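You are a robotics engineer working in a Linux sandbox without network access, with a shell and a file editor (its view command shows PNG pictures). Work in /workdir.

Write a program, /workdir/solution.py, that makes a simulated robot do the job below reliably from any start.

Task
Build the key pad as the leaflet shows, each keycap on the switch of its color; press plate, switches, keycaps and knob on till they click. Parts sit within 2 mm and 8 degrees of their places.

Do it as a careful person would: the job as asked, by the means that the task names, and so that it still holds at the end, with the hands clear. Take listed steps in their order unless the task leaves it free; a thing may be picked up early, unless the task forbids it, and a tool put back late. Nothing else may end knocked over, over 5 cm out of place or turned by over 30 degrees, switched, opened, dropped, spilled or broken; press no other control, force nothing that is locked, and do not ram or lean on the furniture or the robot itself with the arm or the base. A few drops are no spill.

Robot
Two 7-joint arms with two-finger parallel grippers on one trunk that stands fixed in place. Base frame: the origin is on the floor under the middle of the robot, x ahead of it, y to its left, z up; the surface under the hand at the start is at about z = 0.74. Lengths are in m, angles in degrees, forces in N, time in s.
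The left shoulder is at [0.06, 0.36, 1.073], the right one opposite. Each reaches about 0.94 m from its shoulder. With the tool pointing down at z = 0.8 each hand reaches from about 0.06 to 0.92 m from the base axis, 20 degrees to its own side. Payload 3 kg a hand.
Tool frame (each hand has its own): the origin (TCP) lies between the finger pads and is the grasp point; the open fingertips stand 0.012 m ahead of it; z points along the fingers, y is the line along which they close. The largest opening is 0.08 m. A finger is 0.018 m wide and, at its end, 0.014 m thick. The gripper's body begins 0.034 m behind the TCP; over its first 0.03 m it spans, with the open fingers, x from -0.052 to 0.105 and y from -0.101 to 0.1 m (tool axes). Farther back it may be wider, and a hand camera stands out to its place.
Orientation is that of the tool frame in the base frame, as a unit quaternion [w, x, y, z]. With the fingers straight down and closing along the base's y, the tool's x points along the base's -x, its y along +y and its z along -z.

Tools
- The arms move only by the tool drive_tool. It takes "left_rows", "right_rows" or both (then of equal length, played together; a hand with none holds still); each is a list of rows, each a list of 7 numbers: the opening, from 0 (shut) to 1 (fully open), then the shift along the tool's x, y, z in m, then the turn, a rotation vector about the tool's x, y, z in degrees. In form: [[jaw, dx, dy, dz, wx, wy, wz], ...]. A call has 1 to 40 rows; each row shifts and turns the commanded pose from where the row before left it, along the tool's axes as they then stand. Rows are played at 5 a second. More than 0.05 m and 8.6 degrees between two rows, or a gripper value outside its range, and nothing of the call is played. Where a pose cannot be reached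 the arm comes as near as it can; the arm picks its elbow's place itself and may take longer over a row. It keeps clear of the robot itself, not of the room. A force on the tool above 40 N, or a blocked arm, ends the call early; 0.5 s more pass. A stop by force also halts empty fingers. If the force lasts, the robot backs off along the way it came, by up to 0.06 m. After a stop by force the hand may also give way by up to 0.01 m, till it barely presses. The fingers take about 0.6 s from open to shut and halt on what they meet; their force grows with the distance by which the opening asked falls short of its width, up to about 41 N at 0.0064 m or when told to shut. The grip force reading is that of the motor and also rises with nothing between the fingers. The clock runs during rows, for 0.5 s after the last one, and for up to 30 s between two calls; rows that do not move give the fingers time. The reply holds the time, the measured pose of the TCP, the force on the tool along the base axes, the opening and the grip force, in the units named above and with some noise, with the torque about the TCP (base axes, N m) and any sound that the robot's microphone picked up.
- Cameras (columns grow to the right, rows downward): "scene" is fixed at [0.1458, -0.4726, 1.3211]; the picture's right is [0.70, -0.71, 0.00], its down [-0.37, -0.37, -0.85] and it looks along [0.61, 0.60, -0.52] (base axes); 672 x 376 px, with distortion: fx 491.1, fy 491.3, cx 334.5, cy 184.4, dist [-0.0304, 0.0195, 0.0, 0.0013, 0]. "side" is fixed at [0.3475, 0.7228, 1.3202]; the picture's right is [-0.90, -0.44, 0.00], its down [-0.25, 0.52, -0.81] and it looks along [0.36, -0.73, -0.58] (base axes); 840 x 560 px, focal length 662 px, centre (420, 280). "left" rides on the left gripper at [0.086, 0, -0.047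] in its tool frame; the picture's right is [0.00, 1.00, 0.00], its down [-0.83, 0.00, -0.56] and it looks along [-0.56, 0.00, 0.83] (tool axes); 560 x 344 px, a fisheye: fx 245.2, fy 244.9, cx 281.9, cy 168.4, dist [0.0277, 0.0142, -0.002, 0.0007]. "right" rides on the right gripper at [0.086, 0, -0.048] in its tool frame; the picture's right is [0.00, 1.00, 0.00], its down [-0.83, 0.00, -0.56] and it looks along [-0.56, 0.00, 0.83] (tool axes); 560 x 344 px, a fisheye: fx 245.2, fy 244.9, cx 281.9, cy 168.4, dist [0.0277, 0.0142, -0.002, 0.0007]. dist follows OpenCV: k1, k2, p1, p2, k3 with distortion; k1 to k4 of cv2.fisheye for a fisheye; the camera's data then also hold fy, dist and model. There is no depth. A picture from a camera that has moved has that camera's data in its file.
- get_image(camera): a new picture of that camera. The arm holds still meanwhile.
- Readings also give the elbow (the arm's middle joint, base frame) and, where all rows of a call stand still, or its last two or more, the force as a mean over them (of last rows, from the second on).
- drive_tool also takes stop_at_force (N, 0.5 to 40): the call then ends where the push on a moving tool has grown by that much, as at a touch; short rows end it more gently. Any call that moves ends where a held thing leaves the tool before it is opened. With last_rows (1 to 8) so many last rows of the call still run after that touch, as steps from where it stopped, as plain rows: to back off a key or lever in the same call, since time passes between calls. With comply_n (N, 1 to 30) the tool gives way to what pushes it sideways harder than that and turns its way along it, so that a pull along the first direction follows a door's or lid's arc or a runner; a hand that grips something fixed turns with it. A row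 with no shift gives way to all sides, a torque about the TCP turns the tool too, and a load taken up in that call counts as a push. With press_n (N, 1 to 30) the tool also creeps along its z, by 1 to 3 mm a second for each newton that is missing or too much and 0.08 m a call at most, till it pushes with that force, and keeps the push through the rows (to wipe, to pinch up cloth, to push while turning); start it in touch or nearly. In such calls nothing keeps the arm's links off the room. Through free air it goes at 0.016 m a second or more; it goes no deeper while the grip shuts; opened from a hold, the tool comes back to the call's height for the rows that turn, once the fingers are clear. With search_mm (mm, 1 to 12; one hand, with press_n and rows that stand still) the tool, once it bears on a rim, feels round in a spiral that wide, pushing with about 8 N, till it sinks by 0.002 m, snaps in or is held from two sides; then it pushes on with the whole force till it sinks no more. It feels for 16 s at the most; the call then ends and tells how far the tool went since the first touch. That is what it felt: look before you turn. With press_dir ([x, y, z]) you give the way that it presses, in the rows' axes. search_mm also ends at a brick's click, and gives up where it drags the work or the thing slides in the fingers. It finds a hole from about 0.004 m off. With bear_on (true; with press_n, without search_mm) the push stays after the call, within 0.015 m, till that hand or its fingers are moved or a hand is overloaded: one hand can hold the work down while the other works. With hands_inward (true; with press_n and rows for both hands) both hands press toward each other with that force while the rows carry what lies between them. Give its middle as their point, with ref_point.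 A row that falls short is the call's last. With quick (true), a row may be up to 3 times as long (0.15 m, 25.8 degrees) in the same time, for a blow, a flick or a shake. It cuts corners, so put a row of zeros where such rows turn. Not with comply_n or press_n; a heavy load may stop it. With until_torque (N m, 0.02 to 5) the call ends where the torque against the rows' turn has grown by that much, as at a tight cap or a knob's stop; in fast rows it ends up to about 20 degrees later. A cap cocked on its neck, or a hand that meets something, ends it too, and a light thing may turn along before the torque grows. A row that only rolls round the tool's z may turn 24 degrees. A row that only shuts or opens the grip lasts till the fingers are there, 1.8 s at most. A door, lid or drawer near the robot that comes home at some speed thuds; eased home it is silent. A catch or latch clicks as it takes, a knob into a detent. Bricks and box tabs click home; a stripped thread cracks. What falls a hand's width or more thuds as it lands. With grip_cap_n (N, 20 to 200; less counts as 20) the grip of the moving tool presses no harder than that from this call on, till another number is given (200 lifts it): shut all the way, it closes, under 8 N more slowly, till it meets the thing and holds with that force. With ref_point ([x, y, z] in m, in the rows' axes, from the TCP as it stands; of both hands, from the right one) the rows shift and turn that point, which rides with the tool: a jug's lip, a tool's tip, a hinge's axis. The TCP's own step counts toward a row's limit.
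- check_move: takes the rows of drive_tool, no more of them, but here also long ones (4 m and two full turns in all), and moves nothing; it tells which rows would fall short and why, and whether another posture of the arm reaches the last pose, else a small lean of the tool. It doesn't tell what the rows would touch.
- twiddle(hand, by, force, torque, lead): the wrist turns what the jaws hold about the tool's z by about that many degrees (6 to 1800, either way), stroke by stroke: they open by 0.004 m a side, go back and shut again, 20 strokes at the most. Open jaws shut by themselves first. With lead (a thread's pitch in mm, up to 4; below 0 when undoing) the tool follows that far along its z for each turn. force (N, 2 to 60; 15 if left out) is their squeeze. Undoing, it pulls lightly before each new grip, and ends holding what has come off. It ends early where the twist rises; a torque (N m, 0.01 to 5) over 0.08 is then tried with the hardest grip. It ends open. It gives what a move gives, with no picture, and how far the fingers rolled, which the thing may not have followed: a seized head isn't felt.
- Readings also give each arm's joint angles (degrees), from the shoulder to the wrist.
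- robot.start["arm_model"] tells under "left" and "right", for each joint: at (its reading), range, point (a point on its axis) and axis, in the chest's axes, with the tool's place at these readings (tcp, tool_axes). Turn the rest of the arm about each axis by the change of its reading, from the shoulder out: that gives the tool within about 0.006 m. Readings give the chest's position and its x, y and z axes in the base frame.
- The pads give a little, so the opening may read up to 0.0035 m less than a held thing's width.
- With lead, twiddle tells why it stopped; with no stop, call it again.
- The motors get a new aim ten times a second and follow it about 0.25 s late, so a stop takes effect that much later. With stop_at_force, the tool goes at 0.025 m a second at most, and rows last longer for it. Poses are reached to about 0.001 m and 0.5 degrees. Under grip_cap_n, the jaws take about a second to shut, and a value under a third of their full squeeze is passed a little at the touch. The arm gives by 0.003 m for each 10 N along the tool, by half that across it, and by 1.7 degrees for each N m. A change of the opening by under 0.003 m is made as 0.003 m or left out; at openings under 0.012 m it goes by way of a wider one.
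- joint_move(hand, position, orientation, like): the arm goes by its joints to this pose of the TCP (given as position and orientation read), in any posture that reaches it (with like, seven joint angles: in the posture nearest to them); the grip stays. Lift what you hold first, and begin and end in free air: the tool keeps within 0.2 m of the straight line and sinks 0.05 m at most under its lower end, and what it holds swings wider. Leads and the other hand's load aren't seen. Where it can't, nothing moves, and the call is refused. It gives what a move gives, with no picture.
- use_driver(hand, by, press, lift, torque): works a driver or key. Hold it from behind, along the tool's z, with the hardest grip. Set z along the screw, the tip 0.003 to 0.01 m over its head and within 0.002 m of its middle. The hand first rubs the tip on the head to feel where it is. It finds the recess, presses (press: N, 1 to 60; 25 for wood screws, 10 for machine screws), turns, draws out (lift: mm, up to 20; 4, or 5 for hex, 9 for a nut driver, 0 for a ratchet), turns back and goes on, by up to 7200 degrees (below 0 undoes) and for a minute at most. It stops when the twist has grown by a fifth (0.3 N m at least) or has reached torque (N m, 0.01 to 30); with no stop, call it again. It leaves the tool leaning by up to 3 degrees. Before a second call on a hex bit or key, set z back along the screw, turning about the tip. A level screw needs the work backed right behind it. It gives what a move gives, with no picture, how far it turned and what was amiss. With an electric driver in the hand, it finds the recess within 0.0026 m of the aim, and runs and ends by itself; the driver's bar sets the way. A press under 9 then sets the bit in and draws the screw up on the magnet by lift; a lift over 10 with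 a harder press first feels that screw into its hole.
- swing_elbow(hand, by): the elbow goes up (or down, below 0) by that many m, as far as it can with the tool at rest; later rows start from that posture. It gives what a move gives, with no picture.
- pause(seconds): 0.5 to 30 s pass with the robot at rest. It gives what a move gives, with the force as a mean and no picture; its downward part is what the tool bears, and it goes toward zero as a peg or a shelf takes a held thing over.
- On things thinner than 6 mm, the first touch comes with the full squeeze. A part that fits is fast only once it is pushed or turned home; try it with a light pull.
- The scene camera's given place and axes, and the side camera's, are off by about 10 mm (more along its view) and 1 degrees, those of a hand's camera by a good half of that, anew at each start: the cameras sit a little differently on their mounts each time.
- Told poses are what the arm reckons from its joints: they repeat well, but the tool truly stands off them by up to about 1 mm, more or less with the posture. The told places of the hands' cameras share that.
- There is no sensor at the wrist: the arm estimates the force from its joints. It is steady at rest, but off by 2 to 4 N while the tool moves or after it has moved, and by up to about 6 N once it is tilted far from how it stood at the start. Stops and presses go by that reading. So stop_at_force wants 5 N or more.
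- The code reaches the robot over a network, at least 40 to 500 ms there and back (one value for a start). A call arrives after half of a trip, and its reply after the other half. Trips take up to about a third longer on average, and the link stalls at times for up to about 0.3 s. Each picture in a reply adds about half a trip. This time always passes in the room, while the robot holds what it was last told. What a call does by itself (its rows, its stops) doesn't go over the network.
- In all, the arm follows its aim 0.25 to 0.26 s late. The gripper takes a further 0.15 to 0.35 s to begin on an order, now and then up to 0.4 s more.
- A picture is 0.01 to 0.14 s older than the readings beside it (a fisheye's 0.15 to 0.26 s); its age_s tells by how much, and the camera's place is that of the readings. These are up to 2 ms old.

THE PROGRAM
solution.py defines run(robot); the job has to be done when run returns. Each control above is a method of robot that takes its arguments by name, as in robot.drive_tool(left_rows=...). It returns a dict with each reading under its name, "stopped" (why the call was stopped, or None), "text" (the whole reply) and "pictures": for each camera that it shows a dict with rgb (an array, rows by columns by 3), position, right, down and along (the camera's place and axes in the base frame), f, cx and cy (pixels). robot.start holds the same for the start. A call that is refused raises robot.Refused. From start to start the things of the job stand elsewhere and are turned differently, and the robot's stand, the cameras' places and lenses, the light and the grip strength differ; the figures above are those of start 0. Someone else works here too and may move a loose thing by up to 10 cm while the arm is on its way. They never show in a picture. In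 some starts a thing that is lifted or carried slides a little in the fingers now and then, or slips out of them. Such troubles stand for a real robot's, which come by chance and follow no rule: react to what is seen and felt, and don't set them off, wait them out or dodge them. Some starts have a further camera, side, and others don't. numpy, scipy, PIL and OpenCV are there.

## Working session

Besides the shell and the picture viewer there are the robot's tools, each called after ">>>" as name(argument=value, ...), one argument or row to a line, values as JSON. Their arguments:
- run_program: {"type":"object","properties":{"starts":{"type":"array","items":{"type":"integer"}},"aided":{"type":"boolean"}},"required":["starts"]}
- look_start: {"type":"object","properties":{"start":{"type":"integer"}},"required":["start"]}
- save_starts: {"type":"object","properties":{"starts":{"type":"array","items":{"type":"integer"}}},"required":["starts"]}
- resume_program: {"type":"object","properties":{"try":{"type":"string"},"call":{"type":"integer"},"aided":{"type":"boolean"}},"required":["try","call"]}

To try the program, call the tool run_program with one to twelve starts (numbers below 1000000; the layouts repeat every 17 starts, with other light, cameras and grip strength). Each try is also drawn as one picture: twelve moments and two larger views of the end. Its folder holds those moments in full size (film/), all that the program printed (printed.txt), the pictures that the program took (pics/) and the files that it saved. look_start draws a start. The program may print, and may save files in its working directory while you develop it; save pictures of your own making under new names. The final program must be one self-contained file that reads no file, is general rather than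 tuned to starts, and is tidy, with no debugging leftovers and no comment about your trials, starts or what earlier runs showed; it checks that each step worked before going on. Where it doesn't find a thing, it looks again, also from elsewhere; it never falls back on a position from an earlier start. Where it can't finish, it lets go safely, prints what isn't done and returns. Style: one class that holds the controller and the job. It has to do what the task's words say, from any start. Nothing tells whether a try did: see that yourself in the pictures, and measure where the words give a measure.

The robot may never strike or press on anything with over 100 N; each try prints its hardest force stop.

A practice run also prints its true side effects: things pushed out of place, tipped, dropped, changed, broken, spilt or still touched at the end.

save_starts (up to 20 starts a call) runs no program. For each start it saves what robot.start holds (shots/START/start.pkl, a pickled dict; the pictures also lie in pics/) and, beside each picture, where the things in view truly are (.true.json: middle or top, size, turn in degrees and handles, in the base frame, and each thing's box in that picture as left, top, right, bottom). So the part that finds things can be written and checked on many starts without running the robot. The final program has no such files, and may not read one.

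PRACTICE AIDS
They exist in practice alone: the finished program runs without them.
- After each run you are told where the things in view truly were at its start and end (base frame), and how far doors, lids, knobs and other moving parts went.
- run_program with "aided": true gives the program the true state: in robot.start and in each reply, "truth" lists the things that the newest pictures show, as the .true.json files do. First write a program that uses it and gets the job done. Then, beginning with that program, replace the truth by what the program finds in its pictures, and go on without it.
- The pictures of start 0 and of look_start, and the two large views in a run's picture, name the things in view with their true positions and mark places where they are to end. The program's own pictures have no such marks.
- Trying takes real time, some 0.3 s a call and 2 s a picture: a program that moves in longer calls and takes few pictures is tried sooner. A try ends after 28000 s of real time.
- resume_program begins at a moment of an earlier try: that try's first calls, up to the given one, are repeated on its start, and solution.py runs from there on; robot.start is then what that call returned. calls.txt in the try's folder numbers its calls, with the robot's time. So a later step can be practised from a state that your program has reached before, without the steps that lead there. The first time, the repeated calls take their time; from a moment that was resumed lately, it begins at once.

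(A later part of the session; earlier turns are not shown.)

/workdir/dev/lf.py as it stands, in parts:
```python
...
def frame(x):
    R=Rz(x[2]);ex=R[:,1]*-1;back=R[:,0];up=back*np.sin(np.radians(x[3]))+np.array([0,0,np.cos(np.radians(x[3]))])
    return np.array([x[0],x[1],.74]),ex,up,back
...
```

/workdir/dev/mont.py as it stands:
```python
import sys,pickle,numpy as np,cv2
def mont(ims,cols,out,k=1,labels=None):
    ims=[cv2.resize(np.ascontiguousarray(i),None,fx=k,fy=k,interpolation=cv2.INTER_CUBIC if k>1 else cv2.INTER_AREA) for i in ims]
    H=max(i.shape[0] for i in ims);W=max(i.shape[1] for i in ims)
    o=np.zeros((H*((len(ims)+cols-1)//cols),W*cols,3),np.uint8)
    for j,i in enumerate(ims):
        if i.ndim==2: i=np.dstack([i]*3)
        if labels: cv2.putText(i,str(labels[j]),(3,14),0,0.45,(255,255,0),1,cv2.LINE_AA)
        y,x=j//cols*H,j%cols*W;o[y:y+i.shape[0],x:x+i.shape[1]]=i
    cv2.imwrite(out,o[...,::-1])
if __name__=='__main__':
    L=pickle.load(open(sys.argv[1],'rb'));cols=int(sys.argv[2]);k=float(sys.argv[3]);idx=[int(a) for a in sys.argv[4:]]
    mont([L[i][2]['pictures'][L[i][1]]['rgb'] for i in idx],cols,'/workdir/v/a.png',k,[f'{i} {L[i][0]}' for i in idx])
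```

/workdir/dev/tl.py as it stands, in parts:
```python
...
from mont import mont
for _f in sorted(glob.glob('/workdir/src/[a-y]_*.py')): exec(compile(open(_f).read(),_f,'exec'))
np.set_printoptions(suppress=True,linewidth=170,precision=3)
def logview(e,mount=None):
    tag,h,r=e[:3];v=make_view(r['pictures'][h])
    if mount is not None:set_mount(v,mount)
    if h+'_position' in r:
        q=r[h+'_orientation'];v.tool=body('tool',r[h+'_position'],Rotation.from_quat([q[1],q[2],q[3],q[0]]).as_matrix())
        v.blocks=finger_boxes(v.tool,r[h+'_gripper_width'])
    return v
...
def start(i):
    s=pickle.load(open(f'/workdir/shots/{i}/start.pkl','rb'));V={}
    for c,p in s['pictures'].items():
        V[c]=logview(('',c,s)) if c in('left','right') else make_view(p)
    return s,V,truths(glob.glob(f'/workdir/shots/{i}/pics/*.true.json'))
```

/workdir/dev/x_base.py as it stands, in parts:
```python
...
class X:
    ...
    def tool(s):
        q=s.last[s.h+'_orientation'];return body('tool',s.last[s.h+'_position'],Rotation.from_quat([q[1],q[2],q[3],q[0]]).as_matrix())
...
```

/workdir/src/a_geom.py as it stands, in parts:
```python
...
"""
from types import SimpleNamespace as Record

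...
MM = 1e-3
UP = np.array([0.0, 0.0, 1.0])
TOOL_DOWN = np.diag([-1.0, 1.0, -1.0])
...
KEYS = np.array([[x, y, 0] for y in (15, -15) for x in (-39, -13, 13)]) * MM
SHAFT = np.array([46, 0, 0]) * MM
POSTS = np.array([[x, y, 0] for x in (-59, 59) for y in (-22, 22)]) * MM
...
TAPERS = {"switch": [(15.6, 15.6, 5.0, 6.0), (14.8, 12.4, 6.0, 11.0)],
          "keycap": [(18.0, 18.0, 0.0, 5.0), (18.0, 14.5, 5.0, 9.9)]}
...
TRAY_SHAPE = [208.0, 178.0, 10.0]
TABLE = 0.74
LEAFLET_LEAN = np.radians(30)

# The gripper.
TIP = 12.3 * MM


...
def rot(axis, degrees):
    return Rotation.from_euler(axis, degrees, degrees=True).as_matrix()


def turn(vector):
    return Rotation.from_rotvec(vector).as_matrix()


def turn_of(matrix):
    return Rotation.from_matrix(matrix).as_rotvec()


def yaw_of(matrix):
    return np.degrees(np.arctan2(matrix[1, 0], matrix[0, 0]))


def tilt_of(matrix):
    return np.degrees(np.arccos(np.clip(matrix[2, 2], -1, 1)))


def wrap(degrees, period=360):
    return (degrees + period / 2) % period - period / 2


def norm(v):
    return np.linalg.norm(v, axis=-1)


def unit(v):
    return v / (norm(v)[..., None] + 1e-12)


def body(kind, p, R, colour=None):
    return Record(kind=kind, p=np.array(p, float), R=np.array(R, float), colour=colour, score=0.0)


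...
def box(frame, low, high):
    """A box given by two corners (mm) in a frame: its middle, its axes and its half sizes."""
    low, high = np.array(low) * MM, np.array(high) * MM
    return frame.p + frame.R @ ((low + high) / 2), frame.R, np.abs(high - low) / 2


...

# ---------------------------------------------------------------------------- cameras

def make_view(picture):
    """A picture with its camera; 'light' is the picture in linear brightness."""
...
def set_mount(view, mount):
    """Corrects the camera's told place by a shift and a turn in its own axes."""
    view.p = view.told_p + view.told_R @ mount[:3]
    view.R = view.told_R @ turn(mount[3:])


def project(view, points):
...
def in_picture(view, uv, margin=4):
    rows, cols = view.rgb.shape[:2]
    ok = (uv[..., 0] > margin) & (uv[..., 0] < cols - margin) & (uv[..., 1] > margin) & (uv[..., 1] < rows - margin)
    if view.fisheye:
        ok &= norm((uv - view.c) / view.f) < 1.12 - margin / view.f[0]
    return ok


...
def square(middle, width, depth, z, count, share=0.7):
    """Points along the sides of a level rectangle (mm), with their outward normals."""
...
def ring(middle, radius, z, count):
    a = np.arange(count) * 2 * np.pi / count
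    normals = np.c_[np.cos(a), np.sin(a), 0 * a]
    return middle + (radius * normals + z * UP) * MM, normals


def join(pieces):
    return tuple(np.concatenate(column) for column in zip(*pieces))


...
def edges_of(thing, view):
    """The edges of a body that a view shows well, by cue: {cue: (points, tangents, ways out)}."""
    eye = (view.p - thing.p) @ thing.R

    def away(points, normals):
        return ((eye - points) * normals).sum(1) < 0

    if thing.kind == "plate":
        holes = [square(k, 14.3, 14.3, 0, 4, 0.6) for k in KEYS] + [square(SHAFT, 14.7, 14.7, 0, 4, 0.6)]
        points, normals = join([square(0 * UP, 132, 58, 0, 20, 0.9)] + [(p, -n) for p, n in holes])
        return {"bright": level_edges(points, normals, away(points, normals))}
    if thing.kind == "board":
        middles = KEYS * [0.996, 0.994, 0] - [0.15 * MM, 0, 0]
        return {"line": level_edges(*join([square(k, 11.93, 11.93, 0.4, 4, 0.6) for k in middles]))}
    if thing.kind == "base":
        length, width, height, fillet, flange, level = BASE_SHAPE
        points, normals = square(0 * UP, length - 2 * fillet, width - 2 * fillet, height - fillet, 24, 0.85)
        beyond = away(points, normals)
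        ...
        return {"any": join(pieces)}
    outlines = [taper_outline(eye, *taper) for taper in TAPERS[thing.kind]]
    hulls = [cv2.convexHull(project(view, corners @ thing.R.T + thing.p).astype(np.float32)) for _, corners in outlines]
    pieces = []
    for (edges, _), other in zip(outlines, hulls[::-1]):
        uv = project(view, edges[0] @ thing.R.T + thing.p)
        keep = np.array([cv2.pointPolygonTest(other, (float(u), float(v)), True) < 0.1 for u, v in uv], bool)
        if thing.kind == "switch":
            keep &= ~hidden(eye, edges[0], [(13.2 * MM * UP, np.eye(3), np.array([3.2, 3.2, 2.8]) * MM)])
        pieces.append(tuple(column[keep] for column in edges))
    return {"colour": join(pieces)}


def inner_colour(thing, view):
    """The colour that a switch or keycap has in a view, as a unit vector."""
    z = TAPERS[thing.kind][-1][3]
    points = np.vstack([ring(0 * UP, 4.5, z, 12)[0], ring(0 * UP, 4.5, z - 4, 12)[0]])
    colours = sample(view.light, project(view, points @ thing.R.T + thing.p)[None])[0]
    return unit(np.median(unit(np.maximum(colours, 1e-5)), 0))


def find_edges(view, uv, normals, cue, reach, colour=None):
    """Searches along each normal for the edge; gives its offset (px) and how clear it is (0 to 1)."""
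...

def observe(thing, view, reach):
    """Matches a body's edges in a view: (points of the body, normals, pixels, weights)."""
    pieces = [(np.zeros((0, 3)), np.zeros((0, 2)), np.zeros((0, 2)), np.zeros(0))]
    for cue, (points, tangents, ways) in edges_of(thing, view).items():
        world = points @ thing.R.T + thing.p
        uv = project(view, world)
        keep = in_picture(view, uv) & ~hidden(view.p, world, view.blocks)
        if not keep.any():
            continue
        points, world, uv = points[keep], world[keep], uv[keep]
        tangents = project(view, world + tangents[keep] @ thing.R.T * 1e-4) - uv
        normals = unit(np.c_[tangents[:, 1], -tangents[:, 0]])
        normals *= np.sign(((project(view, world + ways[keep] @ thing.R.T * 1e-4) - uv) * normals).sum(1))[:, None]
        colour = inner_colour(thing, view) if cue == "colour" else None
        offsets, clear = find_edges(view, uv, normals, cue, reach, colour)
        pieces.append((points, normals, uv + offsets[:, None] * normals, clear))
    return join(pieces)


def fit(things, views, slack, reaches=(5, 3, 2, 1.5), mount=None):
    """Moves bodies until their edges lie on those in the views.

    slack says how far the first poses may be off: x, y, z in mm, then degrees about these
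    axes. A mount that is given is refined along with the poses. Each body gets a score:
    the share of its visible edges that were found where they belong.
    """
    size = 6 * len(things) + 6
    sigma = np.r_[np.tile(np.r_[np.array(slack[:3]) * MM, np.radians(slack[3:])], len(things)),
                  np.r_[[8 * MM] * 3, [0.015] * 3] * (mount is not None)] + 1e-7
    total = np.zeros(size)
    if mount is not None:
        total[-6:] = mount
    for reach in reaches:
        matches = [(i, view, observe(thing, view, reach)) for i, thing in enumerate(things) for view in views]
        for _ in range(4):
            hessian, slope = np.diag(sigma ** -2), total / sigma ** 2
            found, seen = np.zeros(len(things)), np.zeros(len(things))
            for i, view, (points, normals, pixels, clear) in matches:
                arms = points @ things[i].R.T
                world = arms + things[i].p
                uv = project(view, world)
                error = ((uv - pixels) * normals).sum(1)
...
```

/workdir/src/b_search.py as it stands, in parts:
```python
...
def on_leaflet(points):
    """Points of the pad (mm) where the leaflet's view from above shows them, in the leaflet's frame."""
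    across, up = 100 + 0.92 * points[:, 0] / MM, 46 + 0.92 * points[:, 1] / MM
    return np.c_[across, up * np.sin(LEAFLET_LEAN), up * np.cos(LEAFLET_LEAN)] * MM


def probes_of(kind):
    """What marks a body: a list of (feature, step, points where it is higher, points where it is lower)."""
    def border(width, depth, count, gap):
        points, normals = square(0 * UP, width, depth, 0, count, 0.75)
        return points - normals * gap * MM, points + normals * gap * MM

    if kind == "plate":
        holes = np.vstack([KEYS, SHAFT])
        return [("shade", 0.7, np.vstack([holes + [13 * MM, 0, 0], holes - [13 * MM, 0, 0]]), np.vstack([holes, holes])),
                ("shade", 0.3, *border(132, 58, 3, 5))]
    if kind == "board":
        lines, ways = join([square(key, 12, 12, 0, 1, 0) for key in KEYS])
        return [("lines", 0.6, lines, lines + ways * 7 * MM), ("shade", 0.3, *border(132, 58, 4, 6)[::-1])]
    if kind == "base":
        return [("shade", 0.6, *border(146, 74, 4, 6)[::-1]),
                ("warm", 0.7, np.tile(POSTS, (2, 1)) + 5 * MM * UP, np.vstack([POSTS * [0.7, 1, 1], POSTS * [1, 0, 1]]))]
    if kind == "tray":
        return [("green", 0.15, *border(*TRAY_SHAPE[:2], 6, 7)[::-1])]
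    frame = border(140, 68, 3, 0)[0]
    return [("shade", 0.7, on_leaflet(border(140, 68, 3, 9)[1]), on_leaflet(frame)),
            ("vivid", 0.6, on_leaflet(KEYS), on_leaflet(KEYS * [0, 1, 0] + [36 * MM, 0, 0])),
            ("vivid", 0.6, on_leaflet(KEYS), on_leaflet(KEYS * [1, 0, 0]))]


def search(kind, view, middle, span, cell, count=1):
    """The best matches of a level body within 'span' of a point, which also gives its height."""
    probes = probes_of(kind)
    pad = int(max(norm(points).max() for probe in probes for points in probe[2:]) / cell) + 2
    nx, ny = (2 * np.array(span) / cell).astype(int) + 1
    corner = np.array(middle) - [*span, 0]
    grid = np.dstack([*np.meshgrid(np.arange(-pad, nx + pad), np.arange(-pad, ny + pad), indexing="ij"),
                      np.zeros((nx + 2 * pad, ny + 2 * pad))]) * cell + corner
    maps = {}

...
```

```bash
cd /workdir; python3 - <<'E'
s=open('/workdir/src/b_search.py').read()
s=s.replace('''    def border(width, depth, count, gap):
        points, normals = square(0 * UP, width, depth, 0, count, 0.75)''','''    def border(width, depth, count, gap, z=0):
        points, normals = square(0 * UP, width, depth, z, count, 0.75)''')
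s=s.replace('''        return [("shade", 0.6, *border(146, 74, 4, 6)[::-1]),
                ("warm", 0.7, np.tile(POSTS, (2, 1)) + 5 * MM * UP, np.vstack([POSTS * [0.7, 1, 1], POSTS * [1, 0, 1]]))]''','''        beside = np.vstack([POSTS * [0.7, 1, 1], POSTS * [1, 0, 1]]) + 14 * MM * UP
        return [("shade", 0.6, *border(146, 74, 4, 6, 12)[::-1]),
                ("warm", 0.7, np.tile(POSTS, (2, 1)) + 18 * MM * UP, beside)]''')
s=s.replace("*border(*TRAY_SHAPE[:2], 6, 7)[::-1]","*border(*TRAY_SHAPE[:2], 6, 7, 8)[::-1]")
s=s.replace('''"""The best matches of a level body within 'span' of a point, which also gives its height."""''','''"""The best matches of a level body whose origin lies within 'span' of a point, at its height."""''')
open('/workdir/src/b_search.py','w').write(s)
E
cat > src/d_space.py <<'E'


# ---------------------------------------------------------------------------- room to move

def slab(x, y, z0, z1, at=(0, 0)):
    return (at[0] - x, at[1] - y, z0), (at[0] + x, at[1] + y, z1)


# The boxes (mm) that a body fills.
BULK = {"table": [slab(1500, 1500, -100, 0)],
        "tray": [slab(104, 89, 0, 4)] + [slab(2, 89, 0, 10, (s * 102, 0)) for s in (-1, 1)]
                + [slab(104, 2, 0, 10, (0, s * 87)) for s in (-1, 1)],
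        "base": [slab(73, 37, 0, 14.5)] + [slab(3.5, 3.5, 14.5, 29, post / MM) for post in POSTS],
        "board": [slab(66, 29, -2, 0), slab(7, 7, 0, 7, SHAFT / MM), slab(3, 3, 7, 21, SHAFT / MM)],
        "plate": [slab(66, 29, -3, 0)],
        "switch": [slab(7.8, 7.8, 0, 11), slab(2.2, 2.2, 11, 15)],
        "keycap": [slab(9, 9, 0, 9.9)],
        "knob": [slab(10.2, 10.2, 0, 16.5)]}
# The gripper's body, its camera, the flange and the last link.
HAND_BULK = [((-52, -101, -110), (33, 101, -34)), ((33, -20, -100), (106, 20, -34)),
             slab(50, 90, -150, -105), slab(50, 50, -270, -150)]


def boxes_of(thing):
    if thing.kind == "leaflet":
        sheet = body("sheet", thing.p, thing.R @ turn([-LEAFLET_LEAN, 0, 0]))
        return [box(sheet, (-215, -4, 0), (215, 10, 300)), box(sheet, (-215, 0, 0), (215, 110, 200))]
    return [box(thing, *corners) for corners in BULK[thing.kind]]


def stack(boxes):
    return tuple(np.array(column) for column in zip(*boxes))


def clearance(boxes, obstacles, far=30 * MM):
    """The least gap between some boxes and a stack of others, below 0 where they overlap."""
    (pa, Ra, ha), (pb, Rb, hb) = stack(boxes), obstacles
    outside = np.abs(np.einsum("nmi,mij->nmj", pa[:, None] - pb, Rb)) - hb
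    i, j = np.nonzero(norm(np.maximum(outside, 0)) - norm(ha)[:, None] < far)
    if not len(i):
        return far
    a, b = Ra[i].transpose(0, 2, 1), Rb[j].transpose(0, 2, 1)
    axes = np.concatenate([a, b, np.cross(a[:, :, None], b[:, None]).reshape(-1, 9, 3)], 1)
    size = norm(axes)
    apart = (np.abs(axes @ (pa[i] - pb[j])[..., None]) - np.abs(axes @ Ra[i]) @ ha[i][..., None]
             - np.abs(axes @ Rb[j]) @ hb[j][..., None])[..., 0]
    return min(far, np.where(size > 0.02, apart / np.maximum(size, 0.02), -1).max(1).min())


def pointing(yaw, lean=(0, 0, 0)):
    """The tool's axes: down, turned by yaw (at 0 its camera is toward the robot), then leant."""
    return turn(lean) @ rot("z", yaw) @ TOOL_DOWN


def yaw_and_lean(R):
    axis = np.cross(-UP, R[:, 2])
    lean = unit(axis) * np.arctan2(norm(axis), -R[2, 2])
    return yaw_of(turn(-lean) @ R @ TOOL_DOWN), lean


def describe_arm(name, start):
    """An arm's measures, and the place of its camera in the tool's frame."""
    model = start["arm_model"][name]
    points = np.array(model["point"])
    chest = np.array(start["chest position"])
    back = (points[4] - model["tcp"]) @ np.array(model["tool_axes"][2])
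    twist = np.sort(np.array(model["range"][6]) * -np.sign(np.dot(model["axis"][6], model["tool_axes"][2])))
    return Record(name=name, shoulder=chest + points[1], upper=norm(points[3] - points[1]),
                  fore=norm(points[4] - points[3]), length=-back, twist=twist,
                  offset=np.sqrt(norm(points[4] - model["tcp"]) ** 2 - back ** 2),
                  side=np.sign(points[1][1]), mount=np.zeros(6), calibrated=False, jaw=1.0, held=None, view=None)


def posture(arm, tool):
    """How the arm stands, elbow up, at a pose of the tool: stretch, twist of the last joint, links."""
    z = tool.R[:, 2]
    flange = tool.p - arm.length * z
    forearm = unit(flange - arm.shoulder)
    for _ in range(3):
        pivot = unit(np.cross(forearm, z))
        wrist = flange - arm.offset * np.cross(z, pivot)
        stretch = norm(wrist - arm.shoulder)
        line = (wrist - arm.shoulder) / stretch
        along = (stretch ** 2 + arm.upper ** 2 - arm.fore ** 2) / (2 * stretch)
        elbow = arm.shoulder + line * along + unit(UP - line * line[2]) * np.sqrt(max(arm.upper ** 2 - along ** 2, 0))
        forearm = unit(unit(wrist - elbow) - 0.2 * UP)
    middle = arm.twist.mean()
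    twist = middle + wrap(np.degrees(np.arctan2(tool.R[:, 0] @ pivot, tool.R[:, 1] @ pivot)) * -1 - middle)
    links = []
    for a, b, wide in ((elbow, wrist, 0.11), (arm.shoulder, elbow, 0.08)):
        way = unit(b - a)
        across = unit(np.cross(UP, way))
        links.append(((a + b) / 2, np.array([way, across, np.cross(way, across)]).T,
                      np.array([norm(b - a) / 2 + 0.045, wide, 0.055])))
    return Record(stretch=stretch, twist=twist, links=links, wrist=wrist, elbow=elbow)


def between(arm, a, b, shift, angle):
    """Poses from one to another in bounded steps, turning the way that the last joint allows."""
    (yaw_a, lean_a), (yaw_b, lean_b) = yaw_and_lean(a.R), yaw_and_lean(b.R)
    twist = posture(arm, b).twist - posture(arm, a).twist
    swing = twist + wrap(yaw_b - yaw_a - twist)
    count = int(max(norm(b.p - a.p) / shift, np.hypot(swing, np.degrees(norm(lean_b - lean_a))) / angle)) + 1
    return [body("tool", a.p + s * (b.p - a.p), pointing(yaw_a + s * swing, lean_a + s * (lean_b - lean_a)))
            for s in np.arange(1, count + 1) / count]
E
cat > dev/t_ik.py <<'E'
from tl import *
s,V,T=start(3);A={h:describe_arm(h,s) for h in('left','right')};print(A)
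for r in ('003','004','012','019'):
  for e in pickle.load(open(f'/workdir/runs/{r}_start3/log.pkl','rb'))[::3]:
    h=e[1];v=logview(e);P=posture(A[h],v.tool);q=e[2][h+'_joint angles']
    print(h,'%.3f'%P.stretch,'%.0f'%P.twist,q,(P.elbow-e[2][h+'_elbow'])*1e3,'%.0f'%yaw_and_lean(v.tool.R)[0],np.degrees(yaw_and_lean(v.tool.R)[1]).round())
E
cd dev; python3 t_ik.py
```

```text
{'left': namespace(name='left', shoulder=array([0.06 , 0.36 , 1.073]), upper=np.float64(0.3265755042865279), fore=np.float64(0.3927435550075901), length=np.float64(0.207), twist=array([-209.,  119.]), offset=np.float64(0.08799204509499706), side=np.float64(1.0), mount=array([0., 0., 0., 0., 0., 0.]), calibrated=False, jaw=1.0, held=None, view=None), 'right': namespace(name='right', shoulder=array([ 0.06 , -0.36 ,  1.073]), upper=np.float64(0.32662005449757675), fore=np.float64(0.3927505442389609), length=np.float64(0.20701716), twist=array([-119.,  209.]), offset=np.float64(0.08803718228983937), side=np.float64(-1.0), mount=array([0., 0., 0., 0., 0., 0.]), calibrated=False, jaw=1.0, held=None, view=None)}Traceback (most recent call last):
  File "/workdir/dev/t_ik.py", line 5, in <module>
    h=e[1];v=logview(e);P=posture(A[h],v.tool);q=e[2][h+'_joint angles']
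                                       ^^^^^^
AttributeError: 'types.SimpleNamespace' object has no attribute 'tool'
```

```bash
cd /workdir/dev; sed -i "s/for r in ('003','004','012','019')/for r in ('012','015','019')/" t_ik.py; python3 t_ik.py | tail -n +2
```

```text
left 0.626 -69 [4.6, 44.7, 16.4, 85.7, -15.7, 47.6, -60.0] [-11.83  -38.866   4.231] -86 [-1. -4.  0.]
left 0.589 -73 [3.0, 45.5, 15.1, 96.7, -16.8, 39.9, -63.4] [-12.423 -43.949   4.1  ] -90 [ 0. -0.  0.]
left 0.597 57 [21.2, 46.1, -10.4, 94.8, 11.7, 39.9, 49.8] [ 6.982 30.578  2.053] 45 [-0. -0.  0.]
left 0.668 -76 [5.0, 59.3, 13.3, 70.1, -14.6, 51.8, -68.8] [ -7.313 -30.447   3.634] -90 [-0. -0.  0.]
left 0.680 55 [15.9, 61.4, -9.0, 65.0, 9.3, 54.2, 51.0] [ 3.569 18.465  1.214] 45 [ 0. -0.  0.]
left 0.681 -42 [26.0, 62.0, 14.6, 63.9, -15.5, 55.7, -35.3] [-16.772 -25.451   3.639] -77 [-0. -0.  0.]
left 0.682 -42 [26.1, 62.8, 14.5, 64.0, -15.5, 55.1, -35.3] [-16.696 -25.284   3.964] -77 [-0.  0.  0.]
left 0.629 -64 [9.7, 47.5, 16.1, 84.6, -15.8, 50.3, -55.7] [-15.63  -37.914   4.715] -87 [ 0.  0. -0.]
left 0.630 -68 [6.7, 52.0, 14.8, 84.3, -16.4, 45.7, -59.2] [-12.867 -39.33    4.529] -87 [-0. -0.  0.]
left 0.628 -65 [9.3, 47.3, 16.4, 85.1, -15.7, 49.7, -56.3] [-15.005 -39.134   4.6  ] -87 [-0. -0.  0.]
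left 0.628 -65 [9.3, 47.3, 16.4, 85.1, -15.7, 49.7, -56.3] [-14.881 -38.896   4.449] -87 [-0. -0.  0.]
left 0.573 -33 [19.6, 42.6, 13.2, 101.1, -15.0, 37.9, -23.6] [-20.545 -34.53    3.824] -65 [ 0. -0.  0.]
left 0.539 -35 [15.4, 35.2, 14.7, 109.8, -13.6, 36.8, -26.3] [-19.673 -35.955   3.402] -65 [-0.  0.  0.]
left 0.641 -64 [10.8, 53.7, 16.4, 80.4, -17.3, 48.7, -54.7] [-16.747 -40.373   6.1  ] -87 [-0.  0.  0.]
left 0.708 -60 [30.8, 69.9, 18.6, 46.8, -19.4, 65.3, -53.9] [-13.764 -18.362   4.149] -100 [-0. -0.  0.]
left 0.707 -81 [28.4, 73.9, 20.1, 48.1, -22.1, 60.9, -73.7] [-16.567 -22.617   5.025] -119 [-0.  0.  0.]
left 0.599 -68 [5.7, 43.4, 16.1, 93.9, -15.1, 44.7, -59.1] [-14.134 -41.94    4.447] -87 [-0.  0.  0.]
```

```bash
cd /workdir; python3 - <<'E'
s=open('src/a_geom.py').read()
a=s.index('def body(');b=s.index('# ---------------------------------------------------------------------------- cameras')
s=s[:a]+'''def body(kind, p, R=np.eye(3), colour=None):
    """A thing with a pose; its load is what is fixed to it, given in its frame."""
    return Record(kind=kind, p=np.array(p, float), R=np.array(R, float), colour=colour, score=0.0, load=[],
                  name=f"{colour} {kind}" if colour else kind)


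def placed(thing, frame):
    """A copy of a body that is given in a frame, in the axes that the frame is given in."""
    return body(thing.kind, frame.p + frame.R @ thing.p, frame.R @ thing.R, thing.colour)


def relative(thing, frame):
    """A copy of a body, given in a frame."""
    return body(thing.kind, (thing.p - frame.p) @ frame.R, frame.R.T @ thing.R, thing.colour)


def with_load(thing):
    return [thing] + [placed(part, thing) for part in thing.load]


def slab(x, y, z0, z1, at=(0, 0)):
    return (at[0] - x, at[1] - y, z0), (at[0] + x, at[1] + y, z1)


# The boxes (mm) that a body fills.
BULK = {"table": [slab(1500, 1500, -100, 0)],
        "tray": [slab(104, 89, 0, 4)] + [slab(2, 89, 0, 10, (s * 102, 0)) for s in (-1, 1)]
                + [slab(104, 2, 0, 10, (0, s * 87)) for s in (-1, 1)],
        "base": [slab(73, 37, 0, 14.5)] + [slab(3, 3, 14.5, 29, post / MM) for post in POSTS],
        "board": [slab(66, 29, -2, 0), slab(7, 7, 0, 7, SHAFT / MM), slab(3, 3, 7, 21, SHAFT / MM)],
        "plate": [slab(66, 29, -3, 0)],
        "switch": [slab(7.8, 7.8, 0, 11), slab(2.2, 2.2, 11, 15)],
        "keycap": [slab(9, 9, 0, 9.9)],
        "knob": [slab(10.2, 10.2, 0, 16.5)]}


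def box(frame, low, high):
    """A box given by two corners (mm) in a frame: its middle, its axes and its half sizes."""
    low, high = np.array(low) * MM, np.array(high) * MM
    return frame.p + frame.R @ ((low + high) / 2), frame.R, np.abs(high - low) / 2


def boxes_of(*things):
    boxes = []
    for thing in things:
        if thing.kind == "leaflet":
            sheet = body("sheet", thing.p, thing.R @ turn([-LEAFLET_LEAN, 0, 0]))
            boxes += [box(sheet, (-215, -4, 0), (215, 10, 300)), box(sheet, (-215, 0, 0), (215, 110, 200))]
        else:
            boxes += [box(thing, *corners) for corners in BULK[thing.kind]]
    return boxes


def stack(boxes):
    return tuple(np.array(column) for column in zip(*boxes))


def hidden(eye, points, boxes):
    """Which points the boxes hide from the eye; a box that is only grazed hides nothing."""
    if not boxes:
        return np.zeros(len(points), bool)
    middles, R, half = stack(boxes)
    half = half - 0.5 * MM
    start, way = ((eye - middles)[:, None] @ R), (points - eye) @ R + 1e-12
    a, b = (-half[:, None] - start) / way, (half[:, None] - start) / way
    enter, leave = np.minimum(a, b).max(2), np.maximum(a, b).min(2)
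    return ((enter < leave) & (enter < 0.985) & (leave > 0)).any(0)


def blinds(tool, opening):
    """The boxes of the gripper that stand in its camera's view."""
    g = opening / 2 / MM
    return [box(tool, *slab(33, 102, -100, -33))] + [
        box(tool, (-w, s * (g + a), z0), (w, s * (g + b), z1)) for s in (-1, 1)
        for w, a, b, z0, z1 in ((10.5, 0, 15.5, -8.5, 13.5), (12.5, 5.5, 32, -40, -6))]


'''+s[b:]
a=s.index('def observe(');b=s.index('def fit(')
s=s[:a]+'''def observe(thing, view, reach, others=()):
    """Matches the edges of a body and its small load in a view: (points of the body, normals, pixels, weights)."""
    pieces = [(np.zeros((0, 3)), np.zeros((0, 2)), np.zeros((0, 2)), np.zeros(0))]
    parts = with_load(thing)
    for part in [thing] + [part for part in parts[1:] if part.kind in TAPERS]:
        blocks = view.blocks + boxes_of(*(other for other in [*parts, *others] if other is not part))
        for cue, (points, tangents, ways) in edges_of(part, view).items():
            world = points @ part.R.T + part.p
            uv = project(view, world)
            keep = in_picture(view, uv) & ~hidden(view.p, world, blocks)
            if not keep.any():
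                continue
            world, uv = world[keep], uv[keep]
            tangents = project(view, world + tangents[keep] @ part.R.T * 1e-4) - uv
            normals = unit(np.c_[tangents[:, 1], -tangents[:, 0]])
            normals *= np.sign(((project(view, world + ways[keep] @ part.R.T * 1e-4) - uv) * normals).sum(1))[:, None]
            colour = inner_colour(part, view) if cue == "colour" else None
            offsets, clear = find_edges(view, uv, normals, cue, reach, colour)
            pieces.append(((world - thing.p) @ thing.R, normals, uv + offsets[:, None] * normals, clear))
    return join(pieces)


'''+s[b:]
s=s.replace("def fit(things, views, slack, reaches=(5, 3, 2, 1.5), mount=None):","def fit(things, views, slack, others=(), reaches=(5, 3, 2, 1.5), mount=None):")
s=s.replace("observe(thing, view, reach)) for i","observe(thing, view, reach, others)) for i")
s=s.replace('''    axes. A mount that is given is refined along with the poses. Each body gets a score:
    the share of its visible edges that were found where they belong.''','''    axes. The others may hide edges. A mount that is given is refined along with the poses.
    Each body gets a score: the share of its visible edges that were found where they belong.''')
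s=s.replace('''        holes = [square(k, 14.3, 14.3, 0, 4, 0.6) for k in KEYS] + [square(SHAFT, 14.7, 14.7, 0, 4, 0.6)]
''','''        filled = [part.p for part in thing.load if part.kind != "board"]
        holes = [square(middle, size, size, 0, 4, 0.6) for middle, size in zip([*KEYS, SHAFT], [14.3] * 6 + [14.7])
                 if all(norm((middle - p)[:2]) > 5 * MM for p in filled)]
''')
s=s.replace("np.array([3.2, 3.2, 2.8])","np.array([3.7, 3.7, 3.3])")
s=s.replace("from types import","from itertools import product\nfrom types import")
open('src/a_geom.py','w').write(s)

s=open('src/d_space.py').read()
a=s.index('def slab(');b=s.index('def clearance(')
s=s[:a]+'''# The gripper's body, its camera, the flange and the last link (mm).
HAND_BULK = [((-52, -101, -110), (33, 101, -34)), ((33, -20, -100), (106, 20, -34)),
             slab(50, 90, -150, -105), slab(50, 50, -270, -150)]


def finger_boxes(tool, narrow, wide):
    """The room that the fingers take between two openings."""
    a, b = narrow / 2 / MM, wide / 2 / MM
    return [box(tool, (-w, s * (a + inner), z0), (w, s * (b + outer), z1)) for s in (-1, 1)
            for w, inner, outer, z0, z1 in ((9, 0, 14, -8, TIP / MM), (11, 4, 30, -40, -6))]


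'''+s[b:]
s=s.replace("np.degrees(np.arctan2(tool.R[:, 0] @ pivot, tool.R[:, 1] @ pivot)) * -1 - middle","-np.degrees(np.arctan2(*(pivot @ tool.R)[:2])) - middle")
open('src/d_space.py','w').write(s)

s=open('dev/tl.py').read()
s=s.replace("for _f in sorted(glob.glob('/workdir/src/[a-y]_*.py')): exec(compile(open(_f).read(),_f,'exec'))","open('/workdir/v/all.py','w').write(''.join(open(_f).read() for _f in sorted(glob.glob('/workdir/src/[a-y]_*.py'))));exec(compile(''.join(open(_f).read() for _f in sorted(glob.glob('/workdir/src/[a-y]_*.py'))),'/workdir/v/all.py','exec'))")
s=s.replace("finger_boxes(v.tool,r[h+'_gripper_width'])","blinds(v.tool,r[h+'_gripper_width'])")
open('dev/tl.py','w').write(s)
E
cat > src/e_move.py <<'E'


# ---------------------------------------------------------------------------- the robot and its job

class KeyPadBuilder:
    """Controls the robot and builds the key pad. A step that goes wrong raises RuntimeError."""

    def __init__(self, robot):
        self.robot = robot
        self.readings = dict(robot.start)
        self.arms = [describe_arm(name, robot.start) for name in ("left", "right")]
        self.arm = self.builder = self.arms[0]
        self.things = {"table": body("table", TABLE * UP)}
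        self.colours = []
        self.clicks = 0

    # ------------------------------------------------------------------------ moving

    def tool(self):
        w, x, y, z = self.readings[self.arm.name + "_orientation"]
        return body("tool", self.readings[self.arm.name + "_position"], Rotation.from_quat([x, y, z, w]).as_matrix())

    def width(self):
        return self.readings[self.arm.name + "_gripper_width"]

    def force(self):
        name = self.arm.name
        return np.array(self.readings.get(name + "_mean force", self.readings[name + "_ft_force"]))

    def play(self, poses, rest, **options):
        """Drives the hand through the poses, then rests for some rows; tells whether a force stopped it."""
        rows, last = [], self.tool()
        for pose in poses + [poses[-1] if poses else last] * rest:
            step = relative(pose, last)
            rows.append([self.arm.jaw, *step.p.tolist(), *np.degrees(turn_of(step.R)).tolist()])
            last = pose
        for first in range(0, len(rows), 40):
            self.readings = self.robot.drive_tool(**{self.arm.name + "_rows": rows[first:first + 40]}, **options)
            self.clicks += sum(line.startswith("heard") and ("snap" in line or "click" in line)
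                               for line in self.readings["text"].splitlines())
            stopped = self.readings["stopped"]
            if stopped and "left the tool" in stopped:
                self.note_loss()
            if stopped:
                return True
        return False

    def note_loss(self):
        """The held part has left the fingers: it is to be looked for under them."""
        if self.arm.held:
            part = placed(self.arm.held, self.tool())
            part.p[2] = self.floor_at(part.p)
            self.things[part.name], self.arm.held = body(part.kind, part.p, colour=part.colour), None
            raise RuntimeError(f"the {part.name} has slipped out of the fingers")

    def go(self, goal, step=10 * MM, rest=2, **options):
        """A short straight move. It is made in whole millimetres, as the arm rounds its aim to them."""
        start = self.tool()
        R = goal.R if norm(turn_of(start.R.T @ goal.R)) > 0.007 else start.R
        end = body("tool", start.p + np.round(goal.p - start.p, 3), R)
        return self.play(between(self.arm, start, end, step, 6), rest, **options)

    def shift(self, way, **options):
        tool = self.tool()
        return self.go(body("tool", tool.p + way, tool.R), **options)

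    def set_jaw(self, opening, rest=5):
        self.arm.jaw = float(np.clip(opening / OPENING, 0, 1))
        self.play([], rest)

    def obstacles(self, *but):
        return stack(boxes_of(*(part for thing in self.things.values() for part in with_load(thing)
                                if part.name not in but)))

    def in_reach(self, arm, pose, obstacles, stretch=STRETCH):
        """Whether an arm can take a pose, with its links and the gripper's body clear of everything."""
        stand = posture(arm, pose)
        return (stand.stretch < stretch and arm.twist[0] + 8 < stand.twist < arm.twist[1] - 8
                and clearance([box(pose, *corners) for corners in HAND_BULK] + stand.links, obstacles, 5 * MM) > 4 * MM)

    def is_free(self, pose, obstacles, stretch=STRETCH):
        """Whether the hand can pass a pose, with room to spare for its fingers and what they hold."""
        boxes = finger_boxes(pose, self.width(), max(self.width(), self.arm.jaw * OPENING))
        if self.arm.held:
            boxes += boxes_of(placed(self.arm.held, pose))
        return clearance(boxes, obstacles, 7 * MM) > 6 * MM and self.in_reach(self.arm, pose, obstacles, stretch)

    def travel(self, goal, rest=4):
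        """Goes up as far as is needed, across, and down to a pose."""
        arm, start, obstacles = self.arm, self.tool(), self.obstacles()
        for level in np.arange(min(start.p[2], goal.p[2]), PARK[2] + 0.05, 8 * MM):
            a, b = (body("tool", [*pose.p[:2], max(pose.p[2], level)], pose.R) for pose in (start, goal))
            if all(self.is_free(pose, obstacles, STRETCH + 0.012) for pose in between(arm, a, b, 10 * MM, 6)[::-1]):
                break
        else:
            raise RuntimeError("there is no free way for the hand")
        poses, step = [], (0.015 if arm.held else 0.035)
        for first, last in ((start, a), (a, b), (b, goal)):
            if norm(last.p - first.p) > 1e-4 or first is a:
                poses += between(arm, first, last, step, 7.5) + [last]
        if self.play(poses, rest - 1):
            raise RuntimeError("the hand has met something on its way")
        miss = relative(self.tool(), goal)
        if norm(miss.p) > 6 * MM or norm(turn_of(miss.R)) > 0.05:
            raise RuntimeError("the hand has not reached its aim")

    def park(self):
        self.travel(body("tool", PARK * [1, self.arm.side, 1], TOOL_DOWN), rest=2)

    def use(self, arm):
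        """Lets one arm work; the other one makes room."""
        if arm is not self.arm:
            self.park()
            self.arm = arm
E
cat > src/f_look.py <<'E'

    # ------------------------------------------------------------------------ looking

    def hand_view(self, picture):
        view, tool = make_view(picture), self.tool()
        set_mount(view, self.arm.mount)
        view.tool, view.blocks = tool, blinds(tool, self.width())
        self.arm.view = view
        return view

    def look(self):
        return self.hand_view(self.robot.get_image(camera=self.arm.name)["pictures"][self.arm.name])

    def fixed_views(self):
        return [make_view(self.robot.get_image(camera=name)["pictures"][name])
                for name in ("scene", "side") if name in self.robot.start["pictures"]]

    def would_see(self, pose, points):
        """The share of the points that the hand's camera would show from a pose."""
        view = Record(**vars(self.arm.view))
        camera = placed(relative(body("camera", view.p, view.R), view.tool), pose)
        view.p, view.R = camera.p, camera.R
        blocks = blinds(pose, self.width()) + (boxes_of(placed(self.arm.held, pose)) if self.arm.held else [])
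        return np.mean(in_picture(view, project(view, points), 12) & ~hidden(view.p, points, blocks))

    def view(self, point, at, yaw=None, lean=(0, 0, 0)):
        """Takes a picture with a point at a place (mm) in the tool's frame, or as near to that as can be."""
        yaw = yaw_and_lean(self.tool().R)[0] if yaw is None else yaw
        obstacles, inward = self.obstacles(), unit((self.arm.shoulder - point) * [1, 1, 0])
        points = ring(point, 12, 0, 6)[0]
        changes = product((0, 15, -15, 30, -30, 60, -60, 90, -90, 135, -135, 180), (0, 10, 20, 40, 70), (0, 15, 30, 50, 80, 120))
        for swing, up, back in sorted(changes, key=lambda change: abs(change[0]) + change[1] * 1.5 + change[2] * 1.2):
            R = pointing(yaw + swing) @ turn(np.radians(lean))
            pose = body("tool", point - R @ np.array(at) * MM + (up * UP + back * inward) * MM, R)
            if self.is_free(pose, obstacles) and self.would_see(pose, points) == 1:
                self.travel(pose)
                return self.look()
        raise RuntimeError("there is no place to look from")

    def others(self, *but):
        """The known things that can hide part of another."""
        return [part for name, thing in self.things.items() if name not in but and thing.kind != "table"
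                for part in with_load(thing)] + ([placed(self.arm.held, self.tool())] if self.arm.held else [])

    def survey(self):
        """Finds the leaflet, the trays and the large parts in the first pictures."""
        views = [make_view(self.robot.start["pictures"][name]) for name in ("scene", "side")
                 if name in self.robot.start["pictures"]]
        for self.arm in self.arms:
            views.append(self.hand_view(self.robot.start["pictures"][self.arm.name]))
        self.things["leaflet"] = max((search("leaflet", view, *ROOM)[0] for view in views), key=lambda m: m.score)
        for kind in ("base", "board", "plate"):
            self.things[kind] = max((search(kind, view, ROOM[0] + LEVELS[kind] * UP, *ROOM[1:])[0] for view in views[-2:]),
                                    key=lambda m: m.score)
        for self.arm in self.arms:
            trays = [tray for tray in search("tray", self.arm.view, *ROOM, count=2)]
            self.things[self.arm.name + " tray"] = max(trays, key=lambda tray: tray.p[1] * self.arm.side)
        self.builder = min(self.arms, key=lambda arm: norm(arm.shoulder - self.things["base"].p))
        self.arm = self.arms[self.builder is self.arms[0]]
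        self.use(self.builder)

    def calibrate(self, name):
        """Finds how the hand's camera sits on its mount, from views all round one thing."""
        arm, thing = self.arm, self.things[name]
        at = np.array([45, 0, 115 if thing.kind == "tray" else 70])
        yaw = yaw_of(unit(np.array([thing.p - arm.shoulder] * 3)).T)
        views = [self.view(thing.p, at, yaw)]
        thing = search(thing.kind, views[0], thing.p, (0.11, 0.11), 2 * MM)[0]
        slack = (8, 8, 8, 1, 1, 4)
        fit([thing], views, slack, reaches=(8, 5, 3, 2))
        self.things[name] = thing
        for swing, lean in ((20, (0, 0, 0)), (75, (0, 0, 0)), (110, (18, 0, 0)), (180, (0, 0, 0)), (140, (-18, -15, 0))):
            views.append(self.view(thing.p, at, yaw - arm.side * swing, lean))
            fit([thing], views, slack, reaches=(8, 5, 3, 2, 1.5), mount=arm.mount)
        arm.calibrated = True
        return views
E
python3 - <<'E'
s=open('/workdir/src/a_geom.py').read()
s=s.replace('''# The gripper.
TIP = 12.3 * MM
''','''# Where to look for things: the middle of the table, the span round it and the step.
ROOM = (np.array([0.68, 0, TABLE]), (0.36, 0.6), 3 * MM)
LEVELS = {"base": 0, "board": 15 * MM, "plate": 19 * MM}

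# The robot: fingertips beyond the TCP, widest opening, longest span from shoulder to wrist.
TIP = 12.3 * MM
OPENING = 0.08
STRETCH = 0.702
PARK = np.array([0.45, 0.45, 1.1])
''')
open('/workdir/src/a_geom.py','w').write(s)
E
cat > dev/logged.py <<'E'


import pickle,time
np.set_printoptions(suppress=True,linewidth=170,precision=2)
def tbody(t):
    n=t['name'];p=np.array(t['centre'],float);R=rot('z',t['yaw'])
    if n=='switch plate': p[2]=t['foot_top_z'][1];return body('plate',p,R)
    if n=='pad circuit board': p[2]-=.0098;return body('board',p,R)
    p[2]=t['foot_top_z'][0]
    if n=='pad base': return body('base',p,R)
    if n=='volume knob': return body('knob',p,R)
    return body(n.split()[1],p,R,n.split()[0])
def show(b,tag=''): print('  ',tag,b.name,b.p*1e3,'yaw %.1f tilt %.1f score %.2f'%(yaw_of(b.R),tilt_of(b.R),b.score),flush=True)
class Logged(KeyPadBuilder):
    def __init__(s,robot):
        super().__init__(robot);s.log=[];s.truth={};s.tag='';s.note(robot.start)
    def note(s,r):
        for t in r.get('truth',[]) or []: s.truth[tbody(t).name]=t
    def look(s):
        r=s.robot.get_image(camera=s.arm.name);s.note(r);pic=r['pictures'][s.arm.name]
        s.log.append(dict(tag=s.tag,arm=s.arm.name,picture=pic,tool=s.tool(),width=s.width(),mount=s.arm.mount.copy(),truth=dict(s.truth),
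            things=pickle.loads(pickle.dumps(s.things)),held=pickle.loads(pickle.dumps(s.arm.held)),t=s.readings['t']))
        return s.hand_view(pic)
    def save(s): pickle.dump(dict(log=s.log,mounts={a.name:a.mount for a in s.arms}),open('log.pkl','wb'))
E
cat > dev/x18.py <<'E'
def run(robot):
    s=Logged(robot)
    try: go(s)
    finally: s.save()
def go(s):
    s.survey()
    for b in s.things.values(): show(b)
    s.tag='cal';s.calibrate('plate');show(s.things['plate']);print(s.truth['plate'],s.arm.mount[:3]*1e3,np.degrees(s.arm.mount[3:]))
    for k in ('board','base'):
        s.tag=k;s.view(s.things[k].p,(45,0,100));b=tbody(s.truth[k]);s.things[k]=b
        s.view(b.p,(45,30,60),yaw_of(b.R));s.view(b.p,(20,-30,60))
    s.tag='leaflet';l=s.things['leaflet'];c=l.p+l.R@on_leaflet(np.zeros((1,3)))[0]
    s.view(c,(-20,0,110),yaw_of(l.R)+90)
    h=s.arms[s.builder is s.arms[0]];s.use(h);s.tag='cal';s.calibrate(h.name+' tray');show(s.things[h.name+' tray']);print(s.arm.mount[:3]*1e3,np.degrees(s.arm.mount[3:]))
    for n,t in s.truth.items():
        if tbody(t).kind in('switch','keycap','knob'): s.things[n]=tbody(t)
    rng=np.random.default_rng(int(s.things['base'].p[0]*1e4))
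    for n in ['knob']+list(rng.choice([n for n in s.things if 'switch' in n or 'keycap' in n],4,replace=False)):
        s.tag=n;p=s.things[n].p
        try: s.view(p,(55,35,50),rng.uniform(-180,180));s.view(p,(25,-30,45))
        except RuntimeError as e: print(n,e)
    s.park()
E
cat > mk.sh <<'E'
#!/bin/bash
# mk.sh [dev files]: builds solution.py from src (+ dev files)
cd /workdir; if [ $# -gt 0 ]; then cat src/[a-y]_*.py dev/logged.py "$@" > solution.py; else cat src/[a-z]_*.py > solution.py; fi; python3 -m py_compile solution.py && wc -l solution.py
E
chmod +x mk.sh; ./mk.sh dev/x18.py
cat > dev/fake.py <<'E'
"""A stand-in robot that only follows rows: for dry runs of the planning."""
from tl import *
class Fake:
    Refused=KeyError
    def __init__(s,i): s.start=pickle.load(open(f'/workdir/shots/{i}/start.pkl','rb'));s.r=dict(s.start);s.r['t']=0;s.calls=0
    def drive_tool(s,**kw):
        s.r=dict(s.r);s.calls+=1
        for h in('left','right'):
            if h+'_rows' not in kw: continue
            q=s.r[h+'_orientation'];R=Rotation.from_quat([*q[1:],q[0]]).as_matrix();p=np.array(s.r[h+'_position'])
            assert 1<=len(kw[h+'_rows'])<=40
            for row in kw[h+'_rows']:
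                assert norm(np.array(row[1:4]))<=.05 and norm(np.array(row[4:]))<=8.6,row
                p=p+R@row[1:4];R=R@turn(np.radians(row[4:]));s.r['t']+=.2
            q=Rotation.from_matrix(R).as_quat();s.r[h+'_position']=p;s.r[h+'_orientation']=[q[3],*q[:3]];s.r[h+'_gripper_width']=row[0]*.08
        s.r['text']='';s.r['stopped']=None;return s.r
E
cd dev; python3 - <<'E'
from fake import *
for i in range(17):
    r=Fake(i);s=KeyPadBuilder(r);s.look=lambda:None;t0=time.time();s.survey();t1=time.time()
    for arm,n,d in ((s.builder,'plate',70),(s.arms[s.builder is s.arms[0]],None,115)):
        s.use(arm);th=s.things[n or arm.name+' tray'];yaw=yaw_of(unit(np.array([th.p - arm.shoulder] * 3)).T);o=[]
        for sw,lean in ((0,(0,0,0)),(20, (0, 0, 0)), (75, (0, 0, 0)), (110, (18, 0, 0)), (180, (0, 0, 0)), (140, (-18, -15, 0))):
            s.view(th.p,(45,0,d),yaw-arm.side*sw,lean);t=s.tool();o.append('%.0f %s'%(wrap(yaw_and_lean(t.R)[0]-yaw+arm.side*sw),(relative(th,t).p*1e3-[45,0,d]).round().astype(int)))
        print(i,arm.name,o)
    print(r.calls,r.r['t'],t1-t0,time.time()-t1)
E
```

```text
812 solution.py
0 left ['0 [0 0 0]', '0 [0 0 0]', '0 [0 0 0]', '0 [0 0 0]', '0 [0 0 0]', '0 [0 0 0]']
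0 right ['0 [0 0 0]', '0 [0 0 0]', '0 [0 0 0]', '0 [0 0 0]', '0 [0 0 0]', '0 [0 0 0]']
14 34.199999999999946 5.733887672424316 0.16890859603881836
1 right ['0 [0 0 0]', '0 [0 0 0]', '0 [0 0 0]', '0 [0 0 0]', '0 [0 0 0]', '-0 [0 0 0]']
1 left ['0 [0 0 0]', '0 [0 0 0]', '-0 [0 0 0]', '-15 [0 0 0]', '0 [0 0 0]', '0 [0 0 0]']
14 34.39999999999995 5.496344804763794 0.17644691467285156
2 left ['0 [0 0 0]', '0 [0 0 0]', '0 [0 0 0]', '0 [0 0 0]', '0 [0 0 0]', '0 [0 0 0]']
2 right ['0 [0 0 0]', '0 [0 0 0]', '0 [0 0 0]', '0 [0 0 0]', '0 [0 0 0]', '15 [0 0 0]']
14 33.59999999999994 5.446439504623413 0.1536881923675537
3 left ['0 [0 0 0]', '0 [0 0 0]', '0 [0 0 0]', '0 [0 0 0]', '0 [0 0 0]', '0 [0 0 0]']
3 right ['0 [0 0 0]', '0 [0 0 0]', '0 [0 0 0]', '-0 [0 0 0]', '0 [0 0 0]', '15 [0 0 0]']
14 34.199999999999946 5.53623366355896 0.15767455101013184
4 right ['0 [0 0 0]', '0 [0 0 0]', '-0 [0 0 0]', '0 [0 0 0]', '0 [0 0 0]', '-0 [0 0 0]']
4 left ['0 [0 0 0]', '0 [0 0 0]', '-0 [0 0 0]', '0 [0 0 0]', '0 [0 0 0]', '0 [0 0 0]']
14 34.99999999999996 5.121322154998779 0.18412470817565918
5 right ['0 [0 0 0]', '0 [0 0 0]', '-0 [0 0 0]', '0 [0 0 0]', '0 [0 0 0]', '0 [0 0 0]']
5 left ['0 [0 0 0]', '0 [0 0 0]', '-0 [0 0 0]', '0 [0 0 0]', '0 [0 0 0]', '0 [0 0 0]']
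14 33.79999999999994 5.203928709030151 0.18012762069702148
6 right ['0 [0 0 0]', '0 [0 0 0]', '0 [0 0 0]', '0 [0 0 0]', '0 [0 0 0]', '0 [0 0 0]']
6 left ['0 [0 0 0]', '0 [0 0 0]', '-0 [0 0 0]', '0 [0 0 0]', '0 [0 0 0]', '0 [0 0 0]']
14 33.99999999999994 5.2351250648498535 0.18677711486816406
7 right ['0 [0 0 0]', '0 [0 0 0]', '0 [0 0 0]', '0 [0 0 0]', '0 [0 0 0]', '0 [0 0 0]']
7 left ['0 [0 0 0]', '0 [0 0 0]', '0 [0 0 0]', '-15 [0 0 0]', '0 [0 0 0]', '0 [0 0 0]']
14 34.799999999999955 5.3078389167785645 0.18828988075256348
8 right ['0 [0 0 0]', '0 [0 0 0]', '0 [0 0 0]', '0 [0 0 0]', '0 [0 0 0]', '-0 [0 0 0]']
8 left ['0 [0 0 0]', '0 [0 0 0]', '-0 [0 0 0]', '0 [0 0 0]', '0 [0 0 0]', '0 [0 0 0]']
14 34.39999999999995 5.289438247680664 0.18004441261291504
9 right ['0 [0 0 0]', '0 [0 0 0]', '-0 [0 0 0]', '0 [0 0 0]', '0 [0 0 0]', '0 [0 0 0]']
9 left ['-0 [0 0 0]', '0 [0 0 0]', '-0 [0 0 0]', '-30 [0 0 0]', '0 [0 0 0]', '0 [0 0 0]']
14 34.99999999999996 5.334908962249756 0.20183038711547852
10 right ['0 [0 0 0]', '0 [0 0 0]', '-0 [0 0 0]', '0 [0 0 0]', '0 [0 0 0]', '0 [0 0 0]']
10 left ['0 [0 0 0]', '0 [0 0 0]', '0 [0 0 0]', '-15 [0 0 0]', '0 [0 0 0]', '0 [0 0 0]']
14 34.199999999999946 5.391281604766846 0.19897890090942383
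11 right ['0 [0 0 0]', '0 [0 0 0]', '0 [0 0 0]', '0 [0 0 0]', '0 [0 0 0]', '0 [0 0 0]']
11 left ['0 [0 0 0]', '-0 [0 0 0]', '0 [0 0 0]', '0 [0 0 0]', '0 [0 0 0]', '0 [0 0 0]']
14 35.19999999999996 5.266415119171143 0.20418119430541992
12 right ['0 [0 0 0]', '0 [0 0 0]', '-0 [0 0 0]', '-0 [0 0 0]', '0 [0 0 0]', '0 [0 0 0]']
12 left ['0 [0 0 0]', '0 [0 0 0]', '-0 [0 0 0]', '-15 [0 0 0]', '0 [0 0 0]', '0 [0 0 0]']
14 34.199999999999946 5.386838436126709 0.18271493911743164
13 right ['0 [0 0 0]', '0 [0 0 0]', '-0 [0 0 0]', '0 [0 0 0]', '0 [0 0 0]', '0 [0 0 0]']
13 left ['-0 [0 0 0]', '0 [0 0 0]', '-0 [0 0 0]', '-30 [0 0 0]', '0 [0 0 0]', '0 [0 0 0]']
14 34.799999999999955 5.211548805236816 0.18575835227966309
14 right ['0 [0 0 0]', '0 [0 0 0]', '-0 [0 0 0]', '0 [0 0 0]', '0 [0 0 0]', '0 [0 0 0]']
14 left ['0 [0 0 0]', '0 [0 0 0]', '0 [0 0 0]', '0 [0 0 0]', '0 [0 0 0]', '0 [0 0 0]']
14 33.99999999999994 5.446055173873901 0.18026471138000488
15 left ['0 [0 0 0]', '0 [0 0 0]', '0 [0 0 0]', '0 [0 0 0]', '0 [0 0 0]', '0 [0 0 0]']
15 right ['0 [0 0 0]', '0 [0 0 0]', '0 [0 0 0]', '0 [0 0 0]', '0 [0 0 0]', '0 [0 0 0]']
14 33.99999999999994 5.310182094573975 0.17740774154663086
16 right ['0 [0 0 0]', '0 [0 0 0]', '-0 [0 0 0]', '0 [0 0 0]', '0 [0 0 0]', '0 [0 0 0]']
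16 left ['-0 [0 0 0]', '0 [0 0 0]', '-0 [0 0 0]', '0 [0 0 0]', '0 [0 0 0]', '0 [0 0 0]']
14 34.199999999999946 5.154578924179077 0.17589235305786133
```

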